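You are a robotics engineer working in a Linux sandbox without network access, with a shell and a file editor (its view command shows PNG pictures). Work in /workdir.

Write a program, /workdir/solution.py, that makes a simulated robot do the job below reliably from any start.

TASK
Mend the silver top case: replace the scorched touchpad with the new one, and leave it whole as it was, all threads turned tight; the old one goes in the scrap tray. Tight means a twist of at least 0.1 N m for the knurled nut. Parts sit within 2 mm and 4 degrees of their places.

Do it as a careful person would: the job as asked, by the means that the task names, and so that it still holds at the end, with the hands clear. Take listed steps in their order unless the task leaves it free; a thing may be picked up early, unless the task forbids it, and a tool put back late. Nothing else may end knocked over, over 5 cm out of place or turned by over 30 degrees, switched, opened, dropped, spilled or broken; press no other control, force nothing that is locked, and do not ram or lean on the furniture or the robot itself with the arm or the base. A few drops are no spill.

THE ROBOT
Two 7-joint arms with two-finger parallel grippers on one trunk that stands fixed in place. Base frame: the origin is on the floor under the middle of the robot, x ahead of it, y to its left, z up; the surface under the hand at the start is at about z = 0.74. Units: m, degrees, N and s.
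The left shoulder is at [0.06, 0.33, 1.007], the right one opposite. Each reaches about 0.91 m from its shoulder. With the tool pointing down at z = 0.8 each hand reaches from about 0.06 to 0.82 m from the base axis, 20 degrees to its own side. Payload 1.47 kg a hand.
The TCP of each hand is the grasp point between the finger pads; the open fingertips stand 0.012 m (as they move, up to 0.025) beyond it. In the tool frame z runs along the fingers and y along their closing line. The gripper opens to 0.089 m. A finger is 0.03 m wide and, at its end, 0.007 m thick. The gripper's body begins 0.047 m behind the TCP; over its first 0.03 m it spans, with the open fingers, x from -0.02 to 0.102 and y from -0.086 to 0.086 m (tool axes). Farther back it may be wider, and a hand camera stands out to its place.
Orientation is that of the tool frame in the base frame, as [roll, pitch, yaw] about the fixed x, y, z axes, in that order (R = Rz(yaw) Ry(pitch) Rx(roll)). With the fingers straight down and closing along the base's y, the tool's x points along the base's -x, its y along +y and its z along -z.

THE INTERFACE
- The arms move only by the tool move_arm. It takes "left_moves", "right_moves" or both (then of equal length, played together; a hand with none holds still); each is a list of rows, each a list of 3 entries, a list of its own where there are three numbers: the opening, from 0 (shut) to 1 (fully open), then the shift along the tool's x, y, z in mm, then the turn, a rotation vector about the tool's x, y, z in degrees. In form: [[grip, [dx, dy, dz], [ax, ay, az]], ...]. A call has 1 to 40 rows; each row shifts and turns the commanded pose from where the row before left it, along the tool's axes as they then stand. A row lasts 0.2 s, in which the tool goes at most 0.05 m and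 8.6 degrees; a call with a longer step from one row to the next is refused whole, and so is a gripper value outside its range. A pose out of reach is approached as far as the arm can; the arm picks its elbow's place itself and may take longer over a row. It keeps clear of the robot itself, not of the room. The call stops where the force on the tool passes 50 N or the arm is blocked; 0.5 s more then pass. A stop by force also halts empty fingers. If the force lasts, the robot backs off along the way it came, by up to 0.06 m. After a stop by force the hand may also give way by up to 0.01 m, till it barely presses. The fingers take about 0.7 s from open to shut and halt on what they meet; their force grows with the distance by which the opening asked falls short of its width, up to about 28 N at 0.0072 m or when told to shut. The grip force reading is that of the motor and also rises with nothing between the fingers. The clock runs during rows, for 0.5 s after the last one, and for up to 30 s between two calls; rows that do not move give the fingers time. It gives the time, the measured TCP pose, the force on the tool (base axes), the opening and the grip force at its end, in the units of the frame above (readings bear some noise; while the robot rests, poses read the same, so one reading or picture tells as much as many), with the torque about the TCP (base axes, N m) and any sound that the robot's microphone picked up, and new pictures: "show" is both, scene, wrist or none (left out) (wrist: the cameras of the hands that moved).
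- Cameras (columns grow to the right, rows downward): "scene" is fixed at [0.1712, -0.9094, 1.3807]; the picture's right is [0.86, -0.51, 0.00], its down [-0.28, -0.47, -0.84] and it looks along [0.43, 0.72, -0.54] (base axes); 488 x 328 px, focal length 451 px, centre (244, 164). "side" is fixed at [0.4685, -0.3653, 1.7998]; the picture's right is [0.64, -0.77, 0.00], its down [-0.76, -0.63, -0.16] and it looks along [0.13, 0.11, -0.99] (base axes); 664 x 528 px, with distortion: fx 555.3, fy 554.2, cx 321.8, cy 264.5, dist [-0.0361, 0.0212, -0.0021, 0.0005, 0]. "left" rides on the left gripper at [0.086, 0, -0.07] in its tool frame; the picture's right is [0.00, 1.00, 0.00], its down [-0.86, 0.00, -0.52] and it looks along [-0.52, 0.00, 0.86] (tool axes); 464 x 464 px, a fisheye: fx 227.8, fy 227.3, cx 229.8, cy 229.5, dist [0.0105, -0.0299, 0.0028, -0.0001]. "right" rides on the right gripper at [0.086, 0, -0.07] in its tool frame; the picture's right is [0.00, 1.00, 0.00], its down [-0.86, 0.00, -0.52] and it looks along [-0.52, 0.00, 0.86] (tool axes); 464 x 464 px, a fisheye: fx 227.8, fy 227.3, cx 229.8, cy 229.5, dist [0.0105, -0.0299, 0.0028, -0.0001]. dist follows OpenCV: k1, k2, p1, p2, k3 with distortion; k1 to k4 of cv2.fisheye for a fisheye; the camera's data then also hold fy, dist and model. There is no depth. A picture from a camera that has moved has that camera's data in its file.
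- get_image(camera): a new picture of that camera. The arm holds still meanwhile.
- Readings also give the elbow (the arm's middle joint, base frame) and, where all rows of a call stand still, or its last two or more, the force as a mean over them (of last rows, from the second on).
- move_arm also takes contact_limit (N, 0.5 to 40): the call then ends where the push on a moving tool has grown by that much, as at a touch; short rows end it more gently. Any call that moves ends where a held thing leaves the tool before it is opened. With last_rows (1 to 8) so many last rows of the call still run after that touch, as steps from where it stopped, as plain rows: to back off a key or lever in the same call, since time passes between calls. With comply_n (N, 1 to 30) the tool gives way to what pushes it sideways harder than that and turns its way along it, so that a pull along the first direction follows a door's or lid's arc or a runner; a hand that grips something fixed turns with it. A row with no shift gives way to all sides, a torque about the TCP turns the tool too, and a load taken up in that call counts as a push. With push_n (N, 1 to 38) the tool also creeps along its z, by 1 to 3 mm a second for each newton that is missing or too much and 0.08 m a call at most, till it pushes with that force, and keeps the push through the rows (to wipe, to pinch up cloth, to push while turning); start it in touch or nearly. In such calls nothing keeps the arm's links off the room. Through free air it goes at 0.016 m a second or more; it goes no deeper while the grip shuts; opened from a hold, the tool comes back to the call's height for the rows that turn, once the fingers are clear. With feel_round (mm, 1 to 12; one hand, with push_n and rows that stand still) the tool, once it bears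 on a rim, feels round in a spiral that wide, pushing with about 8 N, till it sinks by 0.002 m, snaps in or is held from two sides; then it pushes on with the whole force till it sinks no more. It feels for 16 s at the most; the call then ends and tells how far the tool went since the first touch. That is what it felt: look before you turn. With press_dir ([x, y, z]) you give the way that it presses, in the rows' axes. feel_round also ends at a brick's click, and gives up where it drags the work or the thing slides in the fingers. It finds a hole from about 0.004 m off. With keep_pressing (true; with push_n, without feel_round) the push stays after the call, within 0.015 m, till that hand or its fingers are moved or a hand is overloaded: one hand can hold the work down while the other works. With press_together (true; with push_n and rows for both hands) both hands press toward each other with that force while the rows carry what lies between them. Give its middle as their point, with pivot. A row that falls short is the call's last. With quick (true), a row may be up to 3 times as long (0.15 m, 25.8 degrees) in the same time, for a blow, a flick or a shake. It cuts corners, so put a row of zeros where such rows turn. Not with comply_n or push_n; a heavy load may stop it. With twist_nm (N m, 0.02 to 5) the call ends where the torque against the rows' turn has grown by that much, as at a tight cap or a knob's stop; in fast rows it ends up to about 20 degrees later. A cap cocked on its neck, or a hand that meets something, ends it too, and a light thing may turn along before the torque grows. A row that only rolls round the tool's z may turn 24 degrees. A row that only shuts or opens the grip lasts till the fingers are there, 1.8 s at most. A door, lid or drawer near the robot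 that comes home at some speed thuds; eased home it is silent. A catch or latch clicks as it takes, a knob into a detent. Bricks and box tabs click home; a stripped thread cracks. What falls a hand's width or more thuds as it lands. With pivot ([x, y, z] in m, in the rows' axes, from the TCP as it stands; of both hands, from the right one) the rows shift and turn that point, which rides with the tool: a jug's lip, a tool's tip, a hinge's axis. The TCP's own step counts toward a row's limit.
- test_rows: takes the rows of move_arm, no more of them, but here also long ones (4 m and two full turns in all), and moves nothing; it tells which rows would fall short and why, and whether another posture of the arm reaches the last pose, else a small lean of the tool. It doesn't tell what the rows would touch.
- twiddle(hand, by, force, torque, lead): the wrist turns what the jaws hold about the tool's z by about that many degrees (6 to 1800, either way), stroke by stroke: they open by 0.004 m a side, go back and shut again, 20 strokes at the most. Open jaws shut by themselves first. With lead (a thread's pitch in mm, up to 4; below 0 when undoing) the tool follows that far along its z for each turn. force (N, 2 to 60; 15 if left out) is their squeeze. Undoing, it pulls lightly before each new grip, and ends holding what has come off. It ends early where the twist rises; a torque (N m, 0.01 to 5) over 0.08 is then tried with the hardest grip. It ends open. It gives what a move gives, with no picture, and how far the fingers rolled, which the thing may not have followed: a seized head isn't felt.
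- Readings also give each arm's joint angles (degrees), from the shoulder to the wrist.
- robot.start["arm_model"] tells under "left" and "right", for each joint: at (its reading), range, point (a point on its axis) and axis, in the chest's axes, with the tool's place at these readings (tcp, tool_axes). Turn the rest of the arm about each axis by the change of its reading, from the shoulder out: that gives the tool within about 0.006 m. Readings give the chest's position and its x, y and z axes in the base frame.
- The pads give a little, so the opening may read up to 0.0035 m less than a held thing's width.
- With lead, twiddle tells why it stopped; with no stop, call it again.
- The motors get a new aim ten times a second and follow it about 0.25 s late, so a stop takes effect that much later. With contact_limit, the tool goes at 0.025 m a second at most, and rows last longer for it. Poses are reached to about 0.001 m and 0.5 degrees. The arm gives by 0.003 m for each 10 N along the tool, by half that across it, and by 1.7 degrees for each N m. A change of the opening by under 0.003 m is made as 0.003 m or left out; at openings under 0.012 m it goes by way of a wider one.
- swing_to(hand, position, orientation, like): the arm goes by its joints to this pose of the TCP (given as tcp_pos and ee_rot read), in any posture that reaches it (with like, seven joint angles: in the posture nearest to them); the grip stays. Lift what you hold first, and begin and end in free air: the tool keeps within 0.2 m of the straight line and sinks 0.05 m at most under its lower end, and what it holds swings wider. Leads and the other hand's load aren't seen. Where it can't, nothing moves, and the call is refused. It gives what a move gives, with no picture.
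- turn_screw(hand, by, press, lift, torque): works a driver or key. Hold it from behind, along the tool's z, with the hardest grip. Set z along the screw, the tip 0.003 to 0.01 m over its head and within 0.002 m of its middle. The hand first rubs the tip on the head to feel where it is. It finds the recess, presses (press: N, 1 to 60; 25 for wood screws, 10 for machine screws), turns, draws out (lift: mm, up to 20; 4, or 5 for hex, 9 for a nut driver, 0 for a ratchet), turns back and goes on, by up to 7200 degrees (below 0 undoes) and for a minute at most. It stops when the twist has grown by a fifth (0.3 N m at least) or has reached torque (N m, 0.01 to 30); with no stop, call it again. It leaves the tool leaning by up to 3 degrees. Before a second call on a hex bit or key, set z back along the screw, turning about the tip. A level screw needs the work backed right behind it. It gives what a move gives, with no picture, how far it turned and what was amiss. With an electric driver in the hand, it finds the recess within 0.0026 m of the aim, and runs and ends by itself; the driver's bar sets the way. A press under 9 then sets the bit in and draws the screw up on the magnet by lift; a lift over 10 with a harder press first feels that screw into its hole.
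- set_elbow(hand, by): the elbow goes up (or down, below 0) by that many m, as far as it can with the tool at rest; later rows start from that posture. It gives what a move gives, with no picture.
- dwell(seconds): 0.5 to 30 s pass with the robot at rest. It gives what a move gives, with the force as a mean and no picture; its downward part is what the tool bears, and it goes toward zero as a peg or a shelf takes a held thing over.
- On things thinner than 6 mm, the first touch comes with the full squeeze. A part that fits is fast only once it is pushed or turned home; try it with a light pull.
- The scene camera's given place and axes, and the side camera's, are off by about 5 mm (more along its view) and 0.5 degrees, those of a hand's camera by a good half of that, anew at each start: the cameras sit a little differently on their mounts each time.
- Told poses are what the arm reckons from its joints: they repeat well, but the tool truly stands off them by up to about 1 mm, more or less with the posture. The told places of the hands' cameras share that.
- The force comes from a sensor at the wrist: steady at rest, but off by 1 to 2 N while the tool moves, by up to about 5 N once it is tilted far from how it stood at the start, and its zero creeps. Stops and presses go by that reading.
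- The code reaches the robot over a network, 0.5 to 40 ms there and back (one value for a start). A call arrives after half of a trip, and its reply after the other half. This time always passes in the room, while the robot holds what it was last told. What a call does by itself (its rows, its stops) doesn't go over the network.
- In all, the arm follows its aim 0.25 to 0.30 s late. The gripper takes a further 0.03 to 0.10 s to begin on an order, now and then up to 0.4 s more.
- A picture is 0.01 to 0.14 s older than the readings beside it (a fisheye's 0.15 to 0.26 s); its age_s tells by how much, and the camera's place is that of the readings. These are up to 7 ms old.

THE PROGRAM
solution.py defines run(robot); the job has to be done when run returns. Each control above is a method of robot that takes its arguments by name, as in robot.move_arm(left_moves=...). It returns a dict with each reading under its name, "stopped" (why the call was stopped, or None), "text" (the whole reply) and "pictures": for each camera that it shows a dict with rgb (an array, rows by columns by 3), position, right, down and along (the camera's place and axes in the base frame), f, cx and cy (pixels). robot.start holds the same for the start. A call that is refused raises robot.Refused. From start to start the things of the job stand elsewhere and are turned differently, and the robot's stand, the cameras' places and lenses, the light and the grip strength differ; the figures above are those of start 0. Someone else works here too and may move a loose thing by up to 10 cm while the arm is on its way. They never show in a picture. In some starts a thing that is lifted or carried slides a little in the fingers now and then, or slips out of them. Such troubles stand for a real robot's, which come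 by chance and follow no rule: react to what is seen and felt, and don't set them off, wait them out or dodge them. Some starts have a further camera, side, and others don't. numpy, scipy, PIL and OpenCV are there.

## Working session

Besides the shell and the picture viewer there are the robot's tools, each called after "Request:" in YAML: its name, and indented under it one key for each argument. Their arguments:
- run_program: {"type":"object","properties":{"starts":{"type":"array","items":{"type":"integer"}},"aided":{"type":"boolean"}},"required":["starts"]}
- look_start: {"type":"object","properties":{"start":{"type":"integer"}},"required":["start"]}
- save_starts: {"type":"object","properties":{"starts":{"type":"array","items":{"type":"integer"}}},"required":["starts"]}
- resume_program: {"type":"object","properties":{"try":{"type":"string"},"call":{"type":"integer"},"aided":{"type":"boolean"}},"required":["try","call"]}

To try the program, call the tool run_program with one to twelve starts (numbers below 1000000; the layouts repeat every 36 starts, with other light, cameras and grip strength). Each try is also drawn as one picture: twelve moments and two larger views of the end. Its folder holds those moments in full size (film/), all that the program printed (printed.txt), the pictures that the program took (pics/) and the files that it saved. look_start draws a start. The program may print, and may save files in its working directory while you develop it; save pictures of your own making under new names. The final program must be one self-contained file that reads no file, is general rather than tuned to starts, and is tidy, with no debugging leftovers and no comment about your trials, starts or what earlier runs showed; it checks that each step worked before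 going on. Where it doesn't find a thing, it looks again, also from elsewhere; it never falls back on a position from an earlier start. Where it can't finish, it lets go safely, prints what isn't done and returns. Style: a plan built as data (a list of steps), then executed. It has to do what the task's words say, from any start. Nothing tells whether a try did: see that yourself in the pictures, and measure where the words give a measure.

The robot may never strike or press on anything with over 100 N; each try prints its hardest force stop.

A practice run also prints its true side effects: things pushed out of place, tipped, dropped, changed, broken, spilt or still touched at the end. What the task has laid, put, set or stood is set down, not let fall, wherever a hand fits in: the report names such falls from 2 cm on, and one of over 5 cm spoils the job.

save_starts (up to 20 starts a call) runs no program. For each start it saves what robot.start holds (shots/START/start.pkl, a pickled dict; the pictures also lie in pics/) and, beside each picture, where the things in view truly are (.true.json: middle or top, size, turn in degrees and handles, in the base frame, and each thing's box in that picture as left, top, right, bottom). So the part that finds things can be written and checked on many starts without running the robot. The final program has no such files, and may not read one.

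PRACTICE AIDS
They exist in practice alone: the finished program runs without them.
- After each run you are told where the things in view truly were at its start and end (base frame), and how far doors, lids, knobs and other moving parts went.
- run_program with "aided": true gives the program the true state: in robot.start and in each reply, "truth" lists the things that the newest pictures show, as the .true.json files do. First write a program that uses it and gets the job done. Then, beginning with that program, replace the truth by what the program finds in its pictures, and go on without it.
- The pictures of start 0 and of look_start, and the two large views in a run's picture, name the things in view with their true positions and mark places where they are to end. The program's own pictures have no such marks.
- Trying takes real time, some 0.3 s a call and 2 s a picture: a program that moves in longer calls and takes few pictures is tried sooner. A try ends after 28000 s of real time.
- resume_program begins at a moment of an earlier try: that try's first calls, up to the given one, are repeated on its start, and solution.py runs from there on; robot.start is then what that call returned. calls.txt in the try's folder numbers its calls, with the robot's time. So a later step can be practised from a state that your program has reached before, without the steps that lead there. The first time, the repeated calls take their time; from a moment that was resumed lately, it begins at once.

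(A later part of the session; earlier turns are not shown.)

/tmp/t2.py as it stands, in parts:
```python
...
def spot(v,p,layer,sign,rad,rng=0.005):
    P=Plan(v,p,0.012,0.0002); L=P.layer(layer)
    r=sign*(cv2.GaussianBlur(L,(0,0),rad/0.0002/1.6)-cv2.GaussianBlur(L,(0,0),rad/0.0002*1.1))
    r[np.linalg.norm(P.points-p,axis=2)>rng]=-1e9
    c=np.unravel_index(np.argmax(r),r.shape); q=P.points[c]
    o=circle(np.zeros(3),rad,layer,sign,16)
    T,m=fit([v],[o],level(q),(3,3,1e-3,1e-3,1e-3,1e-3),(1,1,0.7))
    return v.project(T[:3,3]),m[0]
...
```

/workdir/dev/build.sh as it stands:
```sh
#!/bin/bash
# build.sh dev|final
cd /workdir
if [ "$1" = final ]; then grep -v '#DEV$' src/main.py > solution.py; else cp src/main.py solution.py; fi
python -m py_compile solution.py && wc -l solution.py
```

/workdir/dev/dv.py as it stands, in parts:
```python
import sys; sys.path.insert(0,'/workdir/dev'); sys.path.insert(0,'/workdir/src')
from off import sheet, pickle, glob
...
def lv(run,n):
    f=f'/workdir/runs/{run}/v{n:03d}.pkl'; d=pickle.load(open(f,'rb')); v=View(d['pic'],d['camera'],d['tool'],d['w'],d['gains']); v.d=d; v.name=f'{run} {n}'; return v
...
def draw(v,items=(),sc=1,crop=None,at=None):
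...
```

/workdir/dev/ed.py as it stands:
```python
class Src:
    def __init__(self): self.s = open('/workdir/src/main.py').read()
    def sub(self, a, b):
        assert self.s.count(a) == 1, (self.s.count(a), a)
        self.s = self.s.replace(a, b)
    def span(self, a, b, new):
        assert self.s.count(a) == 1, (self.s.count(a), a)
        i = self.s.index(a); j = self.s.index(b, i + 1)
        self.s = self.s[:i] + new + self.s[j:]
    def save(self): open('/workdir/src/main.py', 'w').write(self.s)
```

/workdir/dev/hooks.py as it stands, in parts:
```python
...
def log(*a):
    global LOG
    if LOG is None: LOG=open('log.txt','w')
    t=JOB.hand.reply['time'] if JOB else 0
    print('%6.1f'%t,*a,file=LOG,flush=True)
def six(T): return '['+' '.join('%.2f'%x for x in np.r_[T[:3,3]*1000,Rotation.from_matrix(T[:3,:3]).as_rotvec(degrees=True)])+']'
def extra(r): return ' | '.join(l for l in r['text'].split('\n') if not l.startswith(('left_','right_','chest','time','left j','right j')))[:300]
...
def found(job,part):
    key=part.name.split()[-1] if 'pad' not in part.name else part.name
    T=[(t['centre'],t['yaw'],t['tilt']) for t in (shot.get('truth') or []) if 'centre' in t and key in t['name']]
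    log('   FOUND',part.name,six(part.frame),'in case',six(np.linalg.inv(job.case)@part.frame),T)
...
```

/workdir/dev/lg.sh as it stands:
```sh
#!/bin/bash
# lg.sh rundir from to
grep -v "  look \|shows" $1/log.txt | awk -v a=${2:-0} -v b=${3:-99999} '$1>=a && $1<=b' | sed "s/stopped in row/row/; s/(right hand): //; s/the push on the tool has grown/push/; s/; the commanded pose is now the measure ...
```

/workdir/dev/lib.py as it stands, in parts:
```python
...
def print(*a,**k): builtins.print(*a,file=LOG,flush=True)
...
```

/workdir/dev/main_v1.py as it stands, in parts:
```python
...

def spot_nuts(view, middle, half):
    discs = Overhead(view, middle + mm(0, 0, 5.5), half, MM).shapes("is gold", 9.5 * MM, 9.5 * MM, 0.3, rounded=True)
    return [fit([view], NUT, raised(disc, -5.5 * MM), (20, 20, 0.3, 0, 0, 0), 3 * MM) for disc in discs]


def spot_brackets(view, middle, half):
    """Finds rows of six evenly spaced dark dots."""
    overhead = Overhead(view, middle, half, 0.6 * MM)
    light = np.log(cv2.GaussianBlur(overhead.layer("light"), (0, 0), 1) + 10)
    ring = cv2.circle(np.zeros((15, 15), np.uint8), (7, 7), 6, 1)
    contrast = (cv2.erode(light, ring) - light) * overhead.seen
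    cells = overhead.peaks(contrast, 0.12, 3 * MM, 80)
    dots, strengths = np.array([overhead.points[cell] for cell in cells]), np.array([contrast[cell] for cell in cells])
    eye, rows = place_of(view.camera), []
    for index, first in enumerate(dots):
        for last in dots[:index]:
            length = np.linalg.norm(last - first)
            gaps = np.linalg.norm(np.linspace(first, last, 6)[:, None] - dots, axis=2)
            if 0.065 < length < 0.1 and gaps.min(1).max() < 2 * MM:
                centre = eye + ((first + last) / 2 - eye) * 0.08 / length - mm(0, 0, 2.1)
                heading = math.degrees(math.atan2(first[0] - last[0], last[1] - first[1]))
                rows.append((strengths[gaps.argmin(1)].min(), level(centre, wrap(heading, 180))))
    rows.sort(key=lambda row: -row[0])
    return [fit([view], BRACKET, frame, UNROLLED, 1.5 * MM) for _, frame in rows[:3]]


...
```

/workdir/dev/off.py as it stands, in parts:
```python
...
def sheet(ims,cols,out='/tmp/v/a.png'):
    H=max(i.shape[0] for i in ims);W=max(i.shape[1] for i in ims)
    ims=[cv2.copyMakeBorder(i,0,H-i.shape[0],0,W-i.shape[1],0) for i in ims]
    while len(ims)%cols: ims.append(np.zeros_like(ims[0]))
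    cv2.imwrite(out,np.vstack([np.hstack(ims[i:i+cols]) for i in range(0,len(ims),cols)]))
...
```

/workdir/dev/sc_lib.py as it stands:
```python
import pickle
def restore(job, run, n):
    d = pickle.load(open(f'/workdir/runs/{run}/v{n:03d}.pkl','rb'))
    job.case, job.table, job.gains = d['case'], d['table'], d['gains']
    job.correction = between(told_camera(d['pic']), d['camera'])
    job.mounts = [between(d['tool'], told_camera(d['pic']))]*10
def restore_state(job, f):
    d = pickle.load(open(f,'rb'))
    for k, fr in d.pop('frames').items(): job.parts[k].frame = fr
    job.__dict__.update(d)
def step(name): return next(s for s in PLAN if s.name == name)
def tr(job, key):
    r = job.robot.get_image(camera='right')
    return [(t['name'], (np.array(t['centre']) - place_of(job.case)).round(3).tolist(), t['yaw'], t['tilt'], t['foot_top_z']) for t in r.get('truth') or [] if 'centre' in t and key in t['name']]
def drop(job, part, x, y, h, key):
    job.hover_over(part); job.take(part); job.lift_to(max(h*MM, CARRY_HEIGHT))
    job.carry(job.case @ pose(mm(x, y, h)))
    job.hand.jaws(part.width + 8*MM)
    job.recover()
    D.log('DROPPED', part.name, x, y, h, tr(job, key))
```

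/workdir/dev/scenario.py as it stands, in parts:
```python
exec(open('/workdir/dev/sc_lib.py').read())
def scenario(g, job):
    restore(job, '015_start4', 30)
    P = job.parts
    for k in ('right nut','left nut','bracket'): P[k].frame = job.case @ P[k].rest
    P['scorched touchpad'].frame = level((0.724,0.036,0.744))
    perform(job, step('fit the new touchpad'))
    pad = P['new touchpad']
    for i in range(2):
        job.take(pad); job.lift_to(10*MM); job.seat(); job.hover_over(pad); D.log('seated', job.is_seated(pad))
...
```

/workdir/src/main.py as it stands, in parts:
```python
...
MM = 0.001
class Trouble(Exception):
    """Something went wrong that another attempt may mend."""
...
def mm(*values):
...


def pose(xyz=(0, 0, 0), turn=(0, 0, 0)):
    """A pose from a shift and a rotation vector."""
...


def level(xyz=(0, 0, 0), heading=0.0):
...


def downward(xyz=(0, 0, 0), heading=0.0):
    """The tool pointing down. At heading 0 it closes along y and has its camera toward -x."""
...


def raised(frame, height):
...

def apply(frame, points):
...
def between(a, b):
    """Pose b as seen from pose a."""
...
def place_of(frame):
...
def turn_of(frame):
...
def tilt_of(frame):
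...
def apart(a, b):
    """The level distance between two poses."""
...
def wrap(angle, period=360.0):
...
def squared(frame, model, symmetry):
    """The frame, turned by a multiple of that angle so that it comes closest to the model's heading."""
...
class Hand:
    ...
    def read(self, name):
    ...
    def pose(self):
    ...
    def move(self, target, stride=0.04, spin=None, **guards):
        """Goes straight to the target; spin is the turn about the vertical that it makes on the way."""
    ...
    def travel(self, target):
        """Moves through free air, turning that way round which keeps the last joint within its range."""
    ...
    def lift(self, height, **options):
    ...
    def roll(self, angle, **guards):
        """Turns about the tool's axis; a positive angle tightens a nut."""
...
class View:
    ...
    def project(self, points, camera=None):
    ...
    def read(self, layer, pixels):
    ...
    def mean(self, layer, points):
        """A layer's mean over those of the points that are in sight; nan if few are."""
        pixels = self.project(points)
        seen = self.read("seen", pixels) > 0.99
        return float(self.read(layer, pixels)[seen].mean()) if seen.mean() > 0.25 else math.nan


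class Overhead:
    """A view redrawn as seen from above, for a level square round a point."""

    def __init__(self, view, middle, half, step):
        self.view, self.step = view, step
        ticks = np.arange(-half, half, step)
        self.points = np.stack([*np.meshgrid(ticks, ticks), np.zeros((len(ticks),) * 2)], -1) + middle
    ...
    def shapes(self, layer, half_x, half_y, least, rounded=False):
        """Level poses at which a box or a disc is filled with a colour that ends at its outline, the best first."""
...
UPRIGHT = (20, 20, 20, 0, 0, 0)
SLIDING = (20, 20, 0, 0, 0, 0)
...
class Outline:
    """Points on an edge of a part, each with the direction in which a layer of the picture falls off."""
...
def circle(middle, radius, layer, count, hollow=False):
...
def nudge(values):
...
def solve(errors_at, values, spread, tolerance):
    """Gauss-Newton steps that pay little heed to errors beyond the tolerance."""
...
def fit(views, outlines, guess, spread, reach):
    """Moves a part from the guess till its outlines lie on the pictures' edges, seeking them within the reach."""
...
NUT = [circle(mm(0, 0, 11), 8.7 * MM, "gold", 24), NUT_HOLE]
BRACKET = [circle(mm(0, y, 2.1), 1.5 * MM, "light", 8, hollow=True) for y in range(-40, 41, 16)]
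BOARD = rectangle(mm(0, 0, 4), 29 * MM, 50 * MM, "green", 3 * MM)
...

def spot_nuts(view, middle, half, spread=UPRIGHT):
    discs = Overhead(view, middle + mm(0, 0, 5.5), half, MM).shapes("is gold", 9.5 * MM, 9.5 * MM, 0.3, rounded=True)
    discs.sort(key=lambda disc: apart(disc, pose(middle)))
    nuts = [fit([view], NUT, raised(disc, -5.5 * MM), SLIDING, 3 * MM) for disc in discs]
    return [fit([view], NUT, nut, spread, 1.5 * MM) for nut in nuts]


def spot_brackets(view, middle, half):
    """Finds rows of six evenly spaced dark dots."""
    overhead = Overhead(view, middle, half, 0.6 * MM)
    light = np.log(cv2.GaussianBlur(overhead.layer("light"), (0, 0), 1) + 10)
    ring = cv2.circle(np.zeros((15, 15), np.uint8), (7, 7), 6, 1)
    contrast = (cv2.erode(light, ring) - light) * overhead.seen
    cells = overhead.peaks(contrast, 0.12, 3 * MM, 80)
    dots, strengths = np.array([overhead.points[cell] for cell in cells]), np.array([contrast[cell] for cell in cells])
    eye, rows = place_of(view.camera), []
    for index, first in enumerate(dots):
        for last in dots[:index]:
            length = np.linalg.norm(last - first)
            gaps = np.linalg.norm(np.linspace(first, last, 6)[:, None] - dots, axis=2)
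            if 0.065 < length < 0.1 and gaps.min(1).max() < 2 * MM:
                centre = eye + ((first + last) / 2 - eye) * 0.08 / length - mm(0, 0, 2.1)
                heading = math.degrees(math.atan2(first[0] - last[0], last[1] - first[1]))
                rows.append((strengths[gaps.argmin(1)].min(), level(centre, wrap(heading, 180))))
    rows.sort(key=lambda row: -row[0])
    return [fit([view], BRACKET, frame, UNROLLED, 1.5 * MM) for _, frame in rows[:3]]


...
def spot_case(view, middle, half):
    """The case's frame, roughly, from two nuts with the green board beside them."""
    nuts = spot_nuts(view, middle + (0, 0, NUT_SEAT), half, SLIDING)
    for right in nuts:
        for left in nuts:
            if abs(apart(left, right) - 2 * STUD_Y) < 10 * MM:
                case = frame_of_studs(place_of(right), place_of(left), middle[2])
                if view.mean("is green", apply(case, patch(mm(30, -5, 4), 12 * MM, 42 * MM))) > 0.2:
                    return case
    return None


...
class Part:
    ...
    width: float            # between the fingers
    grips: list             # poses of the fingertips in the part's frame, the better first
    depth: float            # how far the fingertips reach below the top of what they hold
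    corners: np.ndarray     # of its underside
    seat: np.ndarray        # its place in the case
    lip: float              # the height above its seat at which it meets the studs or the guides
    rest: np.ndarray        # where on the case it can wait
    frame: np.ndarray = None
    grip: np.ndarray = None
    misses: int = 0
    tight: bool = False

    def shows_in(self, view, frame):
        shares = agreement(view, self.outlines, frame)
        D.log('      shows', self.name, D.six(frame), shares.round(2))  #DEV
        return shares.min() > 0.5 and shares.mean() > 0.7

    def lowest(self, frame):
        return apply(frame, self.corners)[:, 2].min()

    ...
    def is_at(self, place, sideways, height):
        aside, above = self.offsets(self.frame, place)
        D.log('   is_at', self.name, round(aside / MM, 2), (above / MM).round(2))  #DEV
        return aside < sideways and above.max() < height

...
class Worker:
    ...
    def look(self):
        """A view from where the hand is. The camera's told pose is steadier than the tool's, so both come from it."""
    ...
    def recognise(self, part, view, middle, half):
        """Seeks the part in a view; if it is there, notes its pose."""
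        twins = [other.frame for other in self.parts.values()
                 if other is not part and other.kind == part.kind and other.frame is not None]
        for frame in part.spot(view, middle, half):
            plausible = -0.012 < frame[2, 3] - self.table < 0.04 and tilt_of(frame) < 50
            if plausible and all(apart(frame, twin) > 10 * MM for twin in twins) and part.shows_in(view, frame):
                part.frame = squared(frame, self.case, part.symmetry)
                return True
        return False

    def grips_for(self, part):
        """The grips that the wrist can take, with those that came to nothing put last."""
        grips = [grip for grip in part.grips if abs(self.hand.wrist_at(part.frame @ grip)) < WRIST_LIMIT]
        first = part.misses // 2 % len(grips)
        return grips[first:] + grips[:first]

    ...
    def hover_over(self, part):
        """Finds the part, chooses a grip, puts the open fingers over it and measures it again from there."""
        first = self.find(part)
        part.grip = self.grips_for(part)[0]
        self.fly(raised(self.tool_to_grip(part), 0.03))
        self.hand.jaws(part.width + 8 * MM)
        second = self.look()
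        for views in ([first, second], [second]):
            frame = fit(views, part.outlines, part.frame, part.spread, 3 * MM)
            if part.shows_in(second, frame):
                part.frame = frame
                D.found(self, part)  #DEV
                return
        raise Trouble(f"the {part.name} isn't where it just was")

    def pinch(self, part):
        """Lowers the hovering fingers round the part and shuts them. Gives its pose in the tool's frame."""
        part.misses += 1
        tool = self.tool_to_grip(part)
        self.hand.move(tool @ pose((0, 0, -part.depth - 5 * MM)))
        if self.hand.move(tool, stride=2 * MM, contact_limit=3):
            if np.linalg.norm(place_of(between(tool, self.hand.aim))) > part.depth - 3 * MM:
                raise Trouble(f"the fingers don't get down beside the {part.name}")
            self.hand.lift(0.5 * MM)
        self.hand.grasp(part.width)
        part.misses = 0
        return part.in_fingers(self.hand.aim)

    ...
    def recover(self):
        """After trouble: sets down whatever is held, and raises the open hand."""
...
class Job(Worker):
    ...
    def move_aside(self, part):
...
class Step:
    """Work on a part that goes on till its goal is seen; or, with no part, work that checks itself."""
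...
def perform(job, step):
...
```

View /tmp/v/a.png

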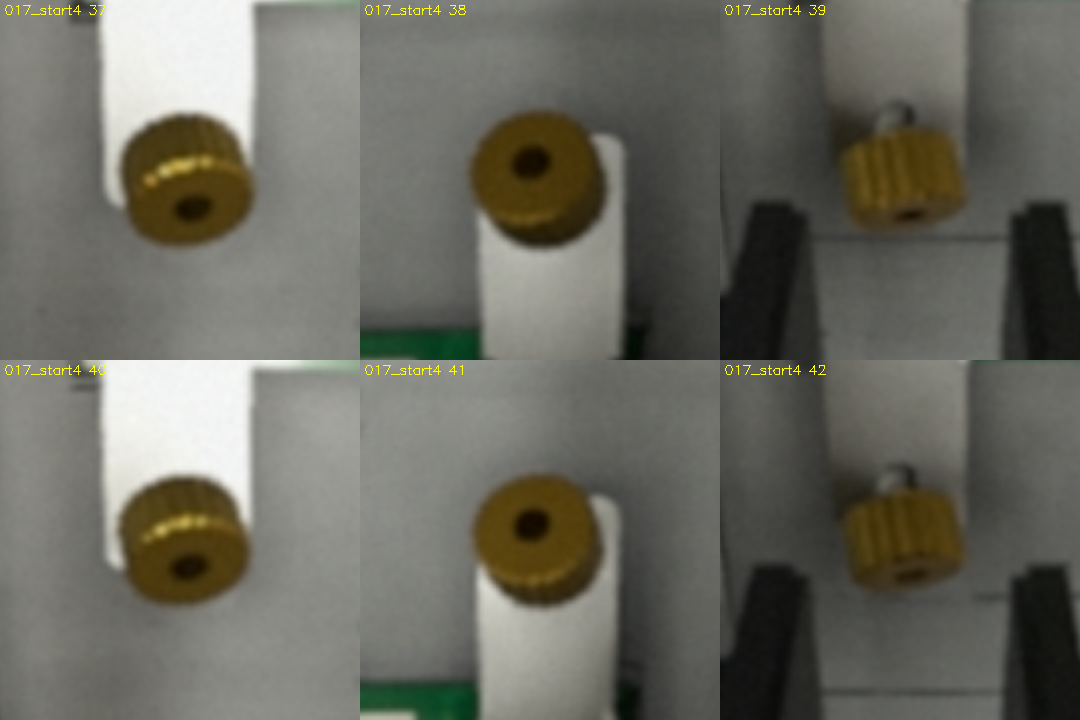

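```bash
cd /workdir && cat > /tmp/edit.py <<'EOF'
import sys; sys.path.insert(0,'/workdir/dev')
from ed import Src
S=Src(); sub=S.sub
S.span('def spot_nuts(view, middle, half, spread=UPRIGHT):','def spot_brackets','''def spot_nuts(view, middle, half):
    discs = Overhead(view, middle + mm(0, 0, 5.5), half, MM).shapes("is gold", 9.5 * MM, 9.5 * MM, 0.3, rounded=True)
    discs.sort(key=lambda disc: apart(disc, pose(middle)))
    return [fit([view], NUT, raised(disc, -5.5 * MM), SLIDING, 3 * MM) for disc in discs]


def fit_tilted_nut(views, guess):
    """The pose of a nut's middle, tilted any way, by its silhouettes; None if they aren't those of a nut."""
    middle = apply(guess, mm(0, 0, 5.5))
    bearings = circle(np.zeros(3), 1, "gold", 16).points
    extents = [(view.blob("is gold", middle) @ bearings[:, :2].T).max(0) + 0.5 for view in views]

    def errors(frame):
        corners = [view.project(apply(frame, NUT_BODY)) for view in views]
        return np.concatenate([(pixels @ bearings[:, :2].T).max(0) - extent for pixels, extent in zip(corners, extents)])

    def refined(start):
        return start @ nudge(solve(lambda v: errors(start @ nudge(v)), np.zeros(6), (20, 20, 20, 40, 40, 0), 10))

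    best = min((refined(refined(pose(middle, 50 * axis))) for axis in bearings[::2]), key=lambda f: np.abs(errors(f)).mean())
    D.log('      body', D.six(best), round(tilt_of(best)), np.abs(errors(best)).mean().round(2))  #DEV
    return best if np.abs(errors(best)).mean() < 1 else None


''')
sub('half, SLIDING)','half)')
sub('''BRACKET = [circle''','''NUT_BODY = np.vstack([circle(mm(0, 0, z), 9 * MM, "gold", 24).points for z in (-5, 5)])
BRACKET = [circle''')
sub('''        return float(self.read(layer, pixels)[seen].mean()) if seen.mean() > 0.25 else math.nan
''','''        return float(self.read(layer, pixels)[seen].mean()) if seen.mean() > 0.25 else math.nan

    def blob(self, layer, point):
        """The pixels of the sizeable patch of a colour that lies nearest to a point."""
        count, labels, sizes, centres = cv2.connectedComponentsWithStats((self.layers[layer] > 0.5).astype(np.uint8))
        patches = [label for label in range(1, count) if sizes[label, cv2.CC_STAT_AREA] > 100]
        nearest = min(patches, key=lambda label: np.linalg.norm(centres[label] - self.project(point)), default=0)
        return np.argwhere(labels == nearest)[:, ::-1]
''')
S.save()
EOF
python /tmp/edit.py && cat > /tmp/a.py <<'E'
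import sys,time; sys.path.insert(0,'/workdir/dev')
from dv import *
hooks.log=lambda *a:print('   ',*a)
ims=[]
for run,ns,c in [('017_start4',(37,),(0.606,-0.376,0.756)),('017_start4',(38,),(0.606,-0.376,0.756)),('017_start4',(37,39),(0.606,-0.376,0.756)),('017_start4',(38,39),(0.607,-0.378,0.75)),('017_start4',(35,36),(0.604,-0.414,0.747)),('015_start2',(8,9),(0.504,-0.32,0.753)),('015_start2',(10,11),(0.504,-0.365,0.747)),('015_start2',(10,),(0.504,-0.365,0.747)),('015_start4',(29,),(0.6035,-0.369,0.747))]:
    vs=[lv(run,n) for n in ns]; t=time.time(); print(run,ns,c)
    b=fit_tilted_nut(vs,level(c)); print('    t',round(time.time()-t,2))
    if b is not None: ims+= [draw(v,[([Outline(NUT_BODY,None,'',0)],b)],sc=4,crop=70) for v in vs]
sheet(ims,6)
E
python /tmp/a.py
```

```text
017_start4 (37,) (0.606, -0.376, 0.756)
          body [606.37 -377.76 753.21 37.01 8.81 4.12] 38 0.3
    t 0.03
017_start4 (38,) (0.606, -0.376, 0.756)
          body [606.95 -375.60 754.16 45.64 4.62 2.17] 46 0.35
    t 0.03
017_start4 (37, 39) (0.606, -0.376, 0.756)
          body [605.96 -376.66 759.66 31.71 7.18 3.31] 33 0.87
    t 0.04
017_start4 (38, 39) (0.607, -0.378, 0.75)
          body [606.06 -376.23 760.40 24.68 9.22 -5.12] 26 0.73
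    t 0.04
017_start4 (35, 36) (0.604, -0.414, 0.747)
          body [604.06 -414.50 752.35 7.81 0.94 0.46] 8 0.39
    t 0.04
015_start2 (8, 9) (0.504, -0.32, 0.753)
          body [504.29 -319.77 758.05 -2.05 0.29 -4.25] 2 0.27
    t 0.04
015_start2 (10, 11) (0.504, -0.365, 0.747)
          body [504.27 -364.91 753.66 4.13 5.86 1.62] 7 0.28
    t 0.04
015_start2 (10,) (0.504, -0.365, 0.747)
          body [504.33 -365.85 748.59 -33.21 -35.09 0.62] 48 0.31
    t 0.03
015_start4 (29,) (0.6035, -0.369, 0.747)
          body [597.94 -371.09 634.67 -8.63 -42.99 -4.22] 44 0.22
    t 0.03
```

View /tmp/v/a.png

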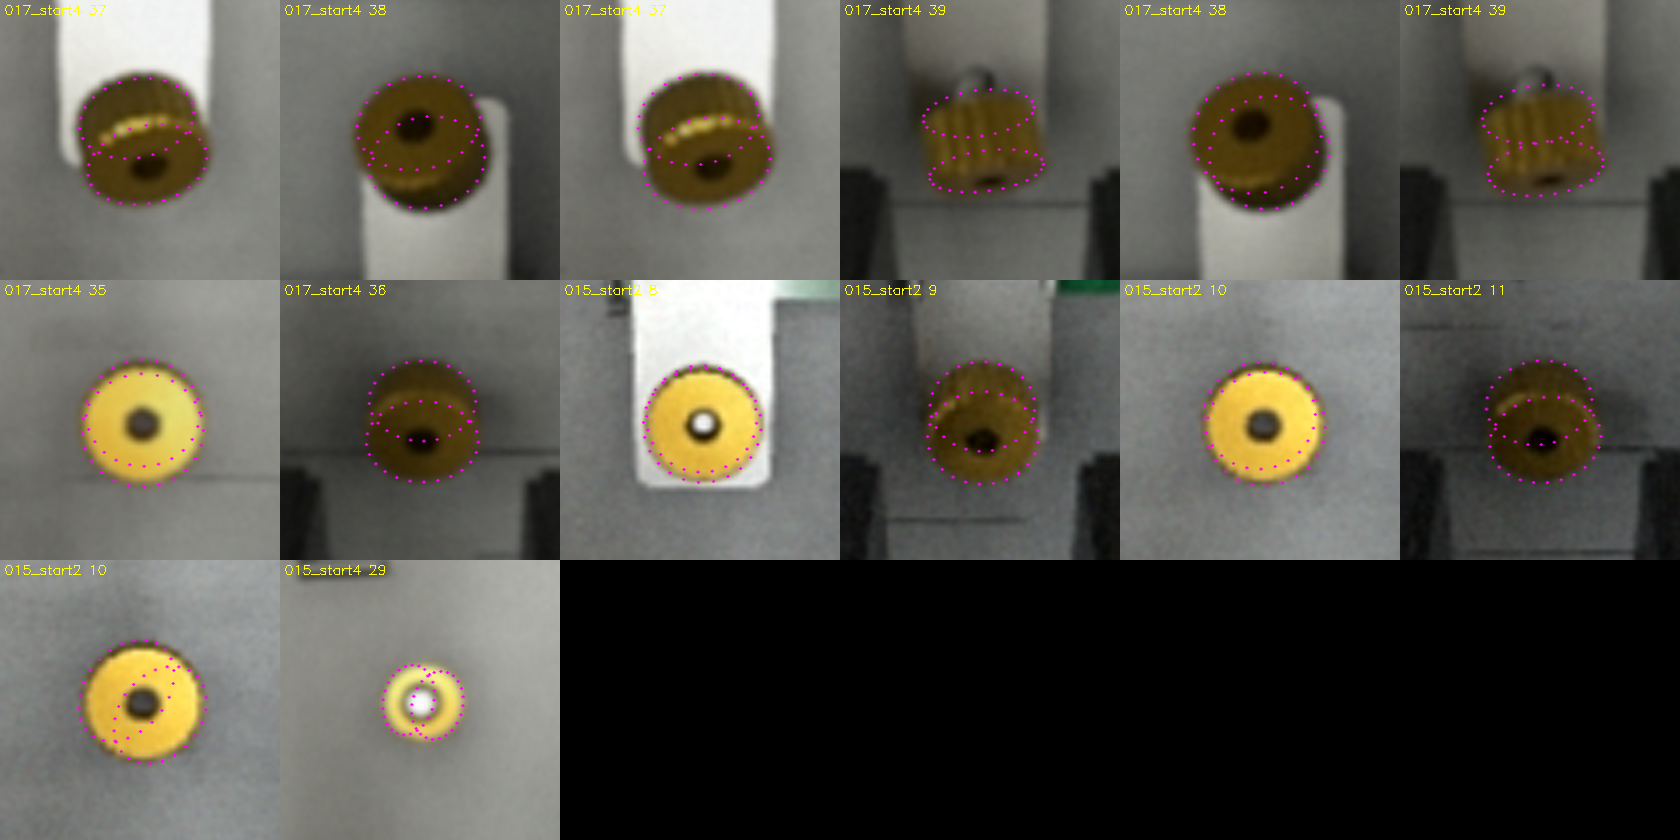

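```bash
cd /workdir && cat > /tmp/edit.py <<'EOF'
import sys; sys.path.insert(0,'/workdir/dev')
from ed import Src
S=Src(); sub=S.sub
sub('.max(0) + 0.5 for view','.max(0) + 0.9 for view')
sub('mean() < 1 else None','mean() < 1.2 else None')
sub('''    grip: np.ndarray = None
''','''    lean: float = 0.0       # of a nut that isn't on its face; its frame stays level, with y along the lean
    grip: np.ndarray = None
''')
sub('''    def lowest(self, frame):
''','''    def measure(self, views, guess):
        """Its pose and lean, fitted to the views or to the last one alone; None if they don't show it."""
        for first in range(len(views)):
            frame = fit(views[first:], self.outlines, guess, self.spread, 3 * MM)
            if self.shows_in(views[-1], frame):
                return frame, 0.0
        if self.kind == "nut" and (body := fit_tilted_nut(views, guess)) is not None:
            x, y, _ = body[:3, 2]
            foot = (*place_of(body)[:2], apply(body, NUT_BODY)[:, 2].min())
            return level(foot, wrap(math.degrees(math.atan2(-x, y)), 180)), tilt_of(body)
        return None

    def lowest(self, frame):
''')
sub('return aside < sideways and above.max() < height','return aside < sideways and above.max() < height and self.lean < 15')
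S.span('''        for frame in part.spot(view, middle, half):
''','    def grips_for','''        for guess in part.spot(view, middle, half):
            if measured := part.measure([view], guess):
                frame, _ = measured
                plausible = -0.012 < frame[2, 3] - self.table < 0.04 and tilt_of(frame) < 50
                if plausible and all(apart(frame, twin) > 10 * MM for twin in twins):
                    part.frame = squared(frame, self.case, part.symmetry)
                    return True
        return False

''')
S.span('''        second = self.look()
        for views in''','    def pinch','''        measured = part.measure([first, self.look()], part.frame)
        if not measured or np.linalg.norm(place_of(between(part.frame, measured[0]))) > 15 * MM:
            raise Trouble(f"the {part.name} isn't where it just was")
        part.frame, part.lean = measured
        part.grip = self.grips_for(part)[0]
        D.found(self, part)  #DEV

''')
sub('''        self.hand.move(tool @ pose((0, 0, -part.depth - 5 * MM)))''','''        self.hand.travel(tool @ pose((0, 0, -part.depth - 5 * MM)))''')
S.save()
EOF
python /tmp/edit.py && dev/build.sh dev && python /tmp/a.py | grep -v " t " && sed -i "s/,T)$/,T,'lean',round(part.lean))/" dev/hooks.py && grep -n FOUND dev/hooks.py; grep -n "" runs/017_start4/calls.txt | awk '$2>=455 && $2<=475' | head -40; ls runs/017_start4/s*
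```

```text
1125 solution.py
017_start4 (37,) (0.606, -0.376, 0.756)
          body [606.41 -377.18 756.58 36.91 8.77 4.09] 38 0.3
017_start4 (38,) (0.606, -0.376, 0.756)
          body [606.81 -376.08 757.50 47.11 4.58 2.08] 47 0.36
017_start4 (37, 39) (0.606, -0.376, 0.756)
          body [605.98 -376.45 760.12 28.25 7.62 3.36] 29 0.81
017_start4 (38, 39) (0.607, -0.378, 0.75)
          body [606.07 -376.20 760.60 24.75 9.49 -5.04] 26 0.7
017_start4 (35, 36) (0.604, -0.414, 0.747)
          body [604.07 -414.36 752.81 11.28 0.80 0.39] 11 0.39
015_start2 (8, 9) (0.504, -0.32, 0.753)
          body [504.32 -319.65 758.46 2.40 -0.77 -3.76] 3 0.4
015_start2 (10, 11) (0.504, -0.365, 0.747)
          body [504.28 -364.81 754.02 5.61 10.01 1.45] 11 0.4
015_start2 (10,) (0.504, -0.365, 0.747)
          body [504.34 -365.30 752.39 -33.24 -35.20 0.64] 48 0.32
015_start4 (29,) (0.6035, -0.369, 0.747)
          body [598.42 -371.03 644.01 45.41 -4.89 -2.41] 46 0.22
22:    log('   FOUND',part.name,six(part.frame),'in case',six(np.linalg.inv(job.case)@part.frame),T,'lean',round(part.lean))
377:377 455.4 s move_arm
378:378 456.2 s move_arm
379:379 457.2 s dwell
380:380 457.2 s get_image
381:381 459.5 s move_arm
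382:382 460.5 s dwell
383:383 460.5 s get_image
384:384 462.3 s move_arm
385:385 463.3 s move_arm
386:386 464.3 s dwell
387:387 464.4 s get_image
388:388 465.2 s move_arm
389:389 467.1 s move_arm
390:390 468.1 s move_arm
391:391 469.9 s move_arm
392:392 470.9 s move_arm
393:393 471.8 s move_arm
394:394 472.6 s move_arm
395:395 474.2 s move_arm
396:396 474.2 s get_image
runs/017_start4/s0314.9.pkl
runs/017_start4/s0363.6.pkl
runs/017_start4/s0413.8.pkl
runs/017_start4/s0451.8.pkl
runs/017_start4/s0474.2.pkl
runs/017_start4/s0490.9.pkl
runs/017_start4/s0506.8.pkl
runs/017_start4/s0523.3.pkl
runs/017_start4/solution.py
```

```bash
cd /workdir && cat > dev/scenario.py <<'E'
exec(open('/workdir/dev/sc_lib.py').read())
def scenario(g, job):
    restore_state(job, '/workdir/runs/017_start4/s0451.8.pkl')
    P = job.parts; h = job.hand
    # swing_to as an exact re-sync: ask for a pose that is known, then travel
    h.lift(0.03)
    for k in range(2):
        t = job.case @ downward((0, 0, 0.1), -90)
        eul = Rotation.from_matrix(t[:3,:3]).as_euler('xyz', degrees=True)
        h.reply = job.robot.swing_to(hand='right', position=place_of(t).tolist(), orientation=eul.tolist(), like=list(h.read('joint angles')))
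        h.aim = t
        D.log('swing', D.six(between(t, h.pose)), D.extra(h.reply))
        for y in (-0.3, 0.3):
            u = pose((-0.05, y, 0)) @ t
            h.move(u); D.log('  at', y, ((place_of(h.pose) - place_of(u))/MM).round(2))
        h.move(t)
    nut = P['right nut']
    for x, d in ((0, 4), (0, 7), (0, 10), (0, 13), (0, 16), (0, 2.5), (1, 5.5), (0, 8.5), (0, 11.5), (0, 14.5)):
        try:
            drop(job, nut, x, -70-d, 15.5, 'nut')
        except Trouble as t:
            D.log('TROUBLE in drop', t); job.recover()
        g['ATTEMPTS'] = 4
        ok = perform(job, Step('park', Job.move_aside, 'right nut', Job.is_parked))
        D.log('RESULT', ok, tr(job, 'nut')[-1:])
        if not ok: break
    return True
E
```

```text
(no output)
```

Request:
resume_program:
  try: "017_start4"
  call: 380
  aided: true

```text
start 4: the program ran to its end; ended at 666 s after 198 calls; force stops 0; side effects: none; picture: runs/018_start4/film.png
truly, at the start (base frame, m): new touchpad middle [0.491, -0.52, 0.746], turned -108.0 degrees; touchpad bracket middle [0.604, -0.3, 0.756], turned -90.0 degrees; knurled nut middle [0.604, -0.23, 0.758], turned -90.0 degrees; knurled nut middle [0.604, -0.37, 0.758], turned -90.0 degrees; scorched touchpad middle [0.62, -0.3, 0.753], turned -90.0 degrees; scrap tray top [0.74, 0.01, 0.744], turned -90.0 degrees; scrap tray middle [0.74, 0.01, 0.752], turned -90.0 degrees; silver top case middle [0.69, -0.3, 0.752], turned -90.0 degrees; pink foam rest middle [0.615, -0.575, 0.745], turned -90.0 degrees
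truly, at the end (base frame, m): new touchpad middle [0.62, -0.299, 0.753], turned -90.0 degrees; touchpad bracket middle [0.605, -0.299, 0.756], turned -89.0 degrees; knurled nut middle [0.604, -0.185, 0.752], turned 137.0 degrees; knurled nut middle [0.605, -0.415, 0.756], turned 0.0 degrees; scorched touchpad middle [0.725, 0.036, 0.75], turned -90.0 degrees; scrap tray top [0.74, 0.01, 0.744], turned -90.0 degrees; silver top case middle [0.691, -0.3, 0.752], turned -90.0 degrees; pink foam rest middle [0.615, -0.575, 0.745], turned -90.0 degrees; touchpad leaflet middle [0.952, -0.243, 0.873], turned -88.0 degrees; scrap tray middle [0.74, 0.01, 0.752], turned -90.0 degrees
park: the fingers shut to 22.8 mm, not 18 mm
park: the fingers shut to 22.0 mm, not 18 mm
```

```bash
cd /workdir; r=$(ls -d runs/* | tail -1); dev/lg.sh $r 0 9999 260 | grep -v "is_at\|collar\|STEP\| mv " | sed "s/('knurled nut', \[-\?0.0, 0.115, 0.005\], 137.0, 0, \[0.747, 0.758\]), //; s/(\[0.604, -0.185, 0.752\], 137.0, 0), //"; tail -5 $r/printed.txt
```

```text
 459.0 swing [0.13 0.03 -0.13 0.00 -0.30 0.18] 
 461.2 at -0.3 [0.73 0.63 0.03]
 465.5 at 0.3 [ 1.13 -0.97 0.23]
 469.3 swing [-0.07 -0.37 -0.33 0.10 0.10 0.08] 
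 471.5 at -0.3 [0.83 0.23 0.33]
 475.9 at 0.3 [ 0.43 -0.47 -0.17]
 485.3 FOUND right nut [603.93 -414.07 746.54 -0.00 0.00 0.00] in case [-0.50 -114.54 -0.13 -0.00 0.00 0.02] [([0.604, -0.414, 0.752], 157.0, 0)] lean 0
 494.4 DROPPED right nut 0 -74 15.5 [('knurled nut', [0.003, -0.076, 0.015], 164.0, 37, [0.75, 0.774])]
 496.4 body [606.89 -376.78 758.15 38.32 8.36 3.91] 39 0.21
 499.3 body [606.57 -376.31 760.16 30.08 9.20 4.25] 31 0.63
 499.3 FOUND right nut [606.57 -376.31 751.20 0.00 0.00 19.19] in case [2.13 -76.78 4.52 0.00 0.00 19.21] [([0.607, -0.376, 0.762], 164.0, 37)] lean 31
 516.1 FOUND right nut [606.02 -408.85 746.49 -0.00 0.00 0.00] in case [1.59 -109.32 -0.18 -0.00 0.00 0.02] [([0.606, -0.409, 0.752], 136.0, 0)] lean 0
 516.1 RESULT True [('knurled nut', [0.002, -0.109, 0.005], 136.0, 0, [0.747, 0.758])]
 521.1 FOUND right nut [606.00 -408.71 746.78 -0.00 0.00 -0.00] in case [1.57 -109.18 0.11 -0.00 0.00 0.02] [([0.606, -0.409, 0.752], 136.0, 0)] lean 0
 531.5 DROPPED right nut 0 -77 15.5 [('knurled nut', [0.001, -0.085, 0.01], 125.0, 37, [0.745, 0.769])]
 533.7 body [604.66 -386.39 753.14 39.38 1.55 0.72] 39 0.2
 536.6 body [604.53 -385.87 755.36 34.62 -5.40 9.62] 35 0.49
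 536.6 FOUND right nut [604.53 -385.87 746.11 0.00 0.00 -3.90] in case [0.09 -86.34 -0.57 0.00 0.00 -3.88] [([0.605, -0.385, 0.757], 125.0, 37)] lean 35
 540.4 TROUBLE park the fingers shut to 22.8 mm, not 18 mm
 544.2 body [604.81 -386.31 752.27 40.08 1.95 0.91] 40 0.23
 547.2 body [604.87 -385.83 755.18 34.98 -0.39 -0.18] 35 0.49
 547.2 FOUND right nut [604.87 -385.83 745.92 0.00 0.00 -0.73] in case [0.43 -86.30 -0.75 0.00 0.00 -0.71] [([0.605, -0.385, 0.757], 125.0, 36)] lean 35
 551.1 TROUBLE park the fingers shut to 22.0 mm, not 18 mm
 561.9 FOUND right nut [605.40 -388.16 750.06 0.00 -0.00 -0.00] in case [0.96 -88.63 3.39 0.00 -0.00 0.02] [([0.605, -0.385, 0.757], 125.0, 36)] lean 0
 562.7 drift [ 1.4 -0.54 0.14]
 582.1 FOUND right nut [603.89 -406.37 746.61 -0.00 0.00 -0.00] in case [-0.54 -106.84 -0.06 -0.00 0.00 0.02] [([0.604, -0.407, 0.752], 119.0, 0)] lean 0
 582.1 RESULT True [('knurled nut', [-0.0, -0.107, 0.005], 119.0, 0, [0.747, 0.758])]
 583.1 drift [-1.19 0.47 -0.81]
 587.8 FOUND right nut [603.93 -406.25 746.62 -0.00 0.00 0.00] in case [-0.50 -106.72 -0.06 -0.00 0.00 0.02] [([0.604, -0.407, 0.752], 119.0, 0)] lean 0
 597.1 DROPPED right nut 0 -80 15.5 [('knurled nut', [0.012, -0.093, 0.009], 3.0, 90, [0.743, 0.769])]
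 599.2 body [615.93 -394.08 752.31 57.44 -0.07 -0.03] 57 0.34
 600.2 drift [ 0.87 -0.42 1.16]
 602.8 body [615.48 -392.70 755.85 -86.81 -3.61 1.74] 87 0.47
 602.8 FOUND right nut [615.48 -392.70 746.59 0.00 0.00 3.47] in case [11.04 -93.17 -0.08 0.00 0.00 3.49] [([0.616, -0.393, 0.756], 3.0, 90)] lean 87
 618.6 body [604.44 -415.69 752.42 67.68 8.39 -15.37] 68 0.51
 621.6 body [604.52 -414.78 755.73 -88.12 1.02 -0.47] 88 0.41
 621.6 FOUND right nut [604.52 -414.78 746.57 0.00 0.00 -0.96] in case [0.09 -115.25 -0.11 0.00 0.00 -0.94] [([0.605, -0.415, 0.756], 0.0, 90)] lean 88
 635.0 body [603.93 -415.97 752.40 -111.64 -4.85 -6.83] 68 0.44
 637.9 body [603.96 -415.16 755.19 -88.47 1.89 -0.89] 88 0.41
 637.9 FOUND right nut [603.96 -415.16 746.06 0.00 0.00 -1.78] in case [-0.46 -115.63 -0.61 0.00 0.00 -1.76] [([0.604, -0.415, 0.756], 0.0, 90)] lean 88
 651.4 body [603.78 -415.37 751.65 -112.16 2.36 -1.18] 68 0.41
 654.3 body [603.79 -414.37 755.58 -88.10 1.94 -0.99] 88 0.45
 654.3 FOUND right nut [603.79 -414.37 746.42 0.00 0.00 -1.88] in case [-0.64 -114.84 -0.25 0.00 0.00 -1.86] [([0.604, -0.414, 0.756], 0.0, 90)] lean 88
 660.7 drift [-1.13 0.93 -0.77]
 665.7 RESULT False [('knurled nut', [0.001, -0.115, 0.009], 0.0, 90, [0.743, 0.768])]
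park: the fingers shut to 22.8 mm, not 18 mm
park: the fingers shut to 22.0 mm, not 18 mm
```

```bash
cd /workdir && cat > /tmp/edit.py <<'EOF'
import sys; sys.path.insert(0,'/workdir/dev')
from ed import Src
S=Src(); sub=S.sub
S.span('''        miss = place_of(self.pose) - place_of(target)
''','    def lift(self','''        miss = place_of(self.pose) - place_of(target)
        if np.linalg.norm(miss) > 0.9 * MM:
            D.log('      drift', (miss / MM).round(2))  #DEV
            self.aim = pose(0.7 * miss) @ self.aim

''')
sub('''turning that way round which keeps the last joint within its range."""''','''turning that way round which keeps the last joint within its range.
        Small errors add up along the rows, so the aim is then corrected by the measured place."""''')
sub('''        """Its pose in the tool's frame once the fingers have shut on it and so turned it square to them."""
        tips = between(tool, self.frame @ self.grip)
        return pose(place_of(tips) * (1, 0, 1), turn_of(tips) * (0, 1, 0)) @ np.linalg.inv(self.grip)
''','''        """Its pose in the tool's frame once the fingers have shut on it and so turned it square to them.
        A nut on its side counts as level when the hand has tipped it far enough to drop onto its face."""
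        tips = between(tool, self.frame @ self.grip)
        pitch = turn_of(tips)[1] - (50 if self.lean > 55 else 0)
        return pose(place_of(tips) * (1, 0, 1), (0, pitch, 0)) @ np.linalg.inv(self.grip)
''')
sub('''    def move_aside(self, part):
''','''    def move_aside(self, part):
        if part.kind == "nut":
            part.grip = raised(part.grip, 3.7 * MM)     # above the bracket's end, if that is beside it
''')
S.save()
EOF
python /tmp/edit.py && dev/build.sh dev && tail -3 runs/018_start4/calls.txt && ls runs/018_start4/s* | tail -2 && cat > dev/scenario.py <<'E'
exec(open('/workdir/dev/sc_lib.py').read())
def scenario(g, job):
    restore_state(job, '/workdir/runs/017_start4/s0451.8.pkl')
    P = job.parts; h = job.hand; R = job.robot
    nut = P['right nut']
    g['ATTEMPTS'] = 4
    ok = perform(job, step('start the right nut on its stud'))
    D.log('RESULT', ok, tr(job, 'nut')[-1:])
    if not ok: return True
    g['ATTEMPTS'] = 2
    ok = perform(job, step('tighten the right nut'))
    D.log('RESULT', ok, tr(job, 'nut')[-1:])
    if not ok: return True
    job.pinch(nut)
    def feel(tag):
        h.reply = R.dwell(seconds=0.5)
        D.log(tag, 'j7', h.wrist, 'T', h.read('ft_torque'), tr(job, 'nut')[-1][2:4], D.extra(h.reply))
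    feel('rest')
    for a in [1]*6 + [2]*5 + [-2]*3 + [-4]*6:
        h.roll(a); feel('roll %d' % a)
    return True
E
```

```text
1129 solution.py
576 664.7 s move_arm
577 665.7 s move_arm
578 665.7 s get_image
runs/018_start4/s0648.5.pkl
runs/018_start4/solution.py
```

Request:
resume_program:
  try: "018_start4"
  call: 578
  aided: true

```text
start 4: the program ran to its end; ended at 923 s after 79 calls; force stops 0; side effects: none; picture: runs/019_start4/film.png
truly, at the start (base frame, m): new touchpad middle [0.491, -0.52, 0.746], turned -108.0 degrees; touchpad bracket middle [0.604, -0.3, 0.756], turned -90.0 degrees; knurled nut middle [0.604, -0.23, 0.758], turned -90.0 degrees; knurled nut middle [0.604, -0.37, 0.758], turned -90.0 degrees; scorched touchpad middle [0.62, -0.3, 0.753], turned -90.0 degrees; scrap tray top [0.74, 0.01, 0.744], turned -90.0 degrees; scrap tray middle [0.74, 0.01, 0.752], turned -90.0 degrees; silver top case middle [0.69, -0.3, 0.752], turned -90.0 degrees; pink foam rest middle [0.615, -0.575, 0.745], turned -90.0 degrees
truly, at the end (base frame, m): new touchpad middle [0.619, -0.3, 0.753], turned -90.0 degrees; touchpad bracket middle [0.603, -0.299, 0.756], turned -90.0 degrees; knurled nut middle [0.603, -0.186, 0.752], turned 137.0 degrees; knurled nut middle [0.603, -0.371, 0.758], turned 72.0 degrees; scorched touchpad middle [0.725, 0.036, 0.75], turned -90.0 degrees; scrap tray top [0.74, 0.01, 0.744], turned -90.0 degrees; silver top case middle [0.689, -0.3, 0.752], turned -90.0 degrees; pink foam rest middle [0.615, -0.575, 0.745], turned -90.0 degrees; touchpad leaflet middle [0.952, -0.243, 0.873], turned -88.0 degrees; scrap tray middle [0.74, 0.01, 0.752], turned -90.0 degrees
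```

```bash
cd /workdir; r=$(ls -d runs/* | tail -1); dev/lg.sh $r 0 9999 260 | grep -v "is_at\|collar" | sed "s/('knurled nut', \[-\?0.0, 0.115, 0.005\], 137.0, 0, \[0.747, 0.758\]), //; s/(\[0.604, -0.185, 0.752\], 137.0, 0), //"; tail -5 $r/printed.txt
```

```text
 665.7 STEP start the right nut on its stud 0
 668.5 body [604.95 -415.99 752.37 68.18 -10.95 18.99] 69 0.47
 671.5 body [604.83 -415.18 755.13 -87.17 0.44 -0.17] 87 0.41
 671.5 FOUND right nut [604.83 -415.18 745.90 0.00 0.00 -0.39] in case [0.40 -115.65 -0.78 0.00 0.00 -0.37] [([0.605, -0.415, 0.756], 0.0, 90)] lean 87
 679.5 drift [-0.32 0.93 -0.17]
 682.0 mv 17 {cl 2.0} F [-0.1 -0.3 0. ] T [0.11, -0.02, -0.02] w 0.0172 z 0.7748 j7 -126.5 row 3 the force on the tool changed by as much as was asked; the commanded pose now lies on the row's line, as far along as the tool go
 683.0 STEP start the right nut on its stud 1
 685.7 drift [-0.68 -0.72 -0. ]
 689.7 FOUND right nut [603.93 -424.77 746.54 -0.00 0.00 0.00] in case [-0.50 -125.24 -0.13 -0.00 0.00 0.02] [([0.604, -0.425, 0.752], -45.0, 180)] lean 0
 690.5 drift [ 0.97 0.27 -0.14]
 696.2 drift [-0.54 -1.17 0.23]
 697.3 held right nut in case [-0.58 -70.69 15.41 0.04 0.02 -0.01] slid [-0.20 -0.40 -0.00 0.00 0.00 -0.00] [0.5 0.75]
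 699.3 held right nut in case [0.47 -69.57 15.72 0.03 0.03 0.01] slid [-0.08 -0.17 -0.00 0.00 0.00 -0.00] [0.5 0.75]
 701.4 held right nut in case [0.26 -69.58 15.62 0.03 0.03 0.01] slid [-0.01 0.09 -0.00 0.00 0.00 -0.00] [0.5 0.75]
 705.7 mv 14 {cl 4} F [-0.1 0.2 -0.1] T [-0.03, -0.02, 0.0] w 0.0172 z 0.7805 j7 -85.1 row 14 the force on the tool changed by as much as was asked; the commanded pose now lies on the row's line, as far along as the tool g
 706.9 mv 3 {} F [-2.2 0.3 3.7] T [-0.03, 0.0, -0.01] w 0.0172 z 0.7805 j7 -85.1 
 709.6 mv 11 {} F [-2.1 0.2 4.9] T [-0.08, 0.02, 0.02] w 0.0172 z 0.7803 j7 131.5 
 710.6 held right nut in case [1.60 -70.31 5.29 0.04 -0.24 119.24] slid [0.31 -0.41 -0.00 0.00 0.00 -0.00] [1. 1.]
 712.2 STEP start the right nut on its stud 2
 720.2 drift [ 0.97 0.6 -0.7 ]
 724.1 FOUND right nut [605.28 -369.41 752.08 -0.00 0.00 0.00] in case [0.83 -69.88 5.41 -0.00 0.00 0.02] [([0.605, -0.37, 0.758], 75.0, 180)] lean 0
 724.1 RESULT True [('knurled nut', [0.001, -0.07, 0.011], 75.0, 180, [0.753, 0.764])]
 724.1 STEP tighten the right nut 0
 727.2 drift [-0.5 -0.75 -0.06]
 729.0 FOUND right nut [605.33 -369.22 752.44 -0.00 0.00 0.00] in case [0.88 -69.69 5.77 -0.00 0.00 0.02] [([0.605, -0.37, 0.758], 75.0, 180)] lean 0
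 729.8 drift [0.47 0.72 0.36]
 772.3 twiddle None fingers rolled: 720.0 | strokes: 5 [603.70 -368.60 780.30 -127.01 127.45 0.33]
 820.0 twiddle None fingers rolled: 720.0 | strokes: 6 [603.20 -369.90 779.80 126.40 -127.95 -1.11]
 820.0 STEP tighten the right nut 1
 825.9 drift [0.48 0.43 0.93]
 828.0 drift [-0.14 -1.01 -0.32]
 829.8 FOUND right nut [603.17 -369.31 751.66 -0.00 0.00 0.00] in case [-1.27 -69.78 4.98 -0.00 0.00 0.02] [([0.603, -0.369, 0.758], 71.0, 180)] lean 0
 874.2 twiddle None fingers rolled: 720.0 | strokes: 5 [603.60 -369.20 780.00 126.98 -126.98 -0.44]
 922.8 twiddle None fingers rolled: 720.0 | strokes: 6 [603.40 -369.10 780.00 125.73 -127.72 -1.00]
 922.8 RESULT False [('knurled nut', [-0.001, -0.071, 0.011], 72.0, 180, [0.753, 0.764])]
```

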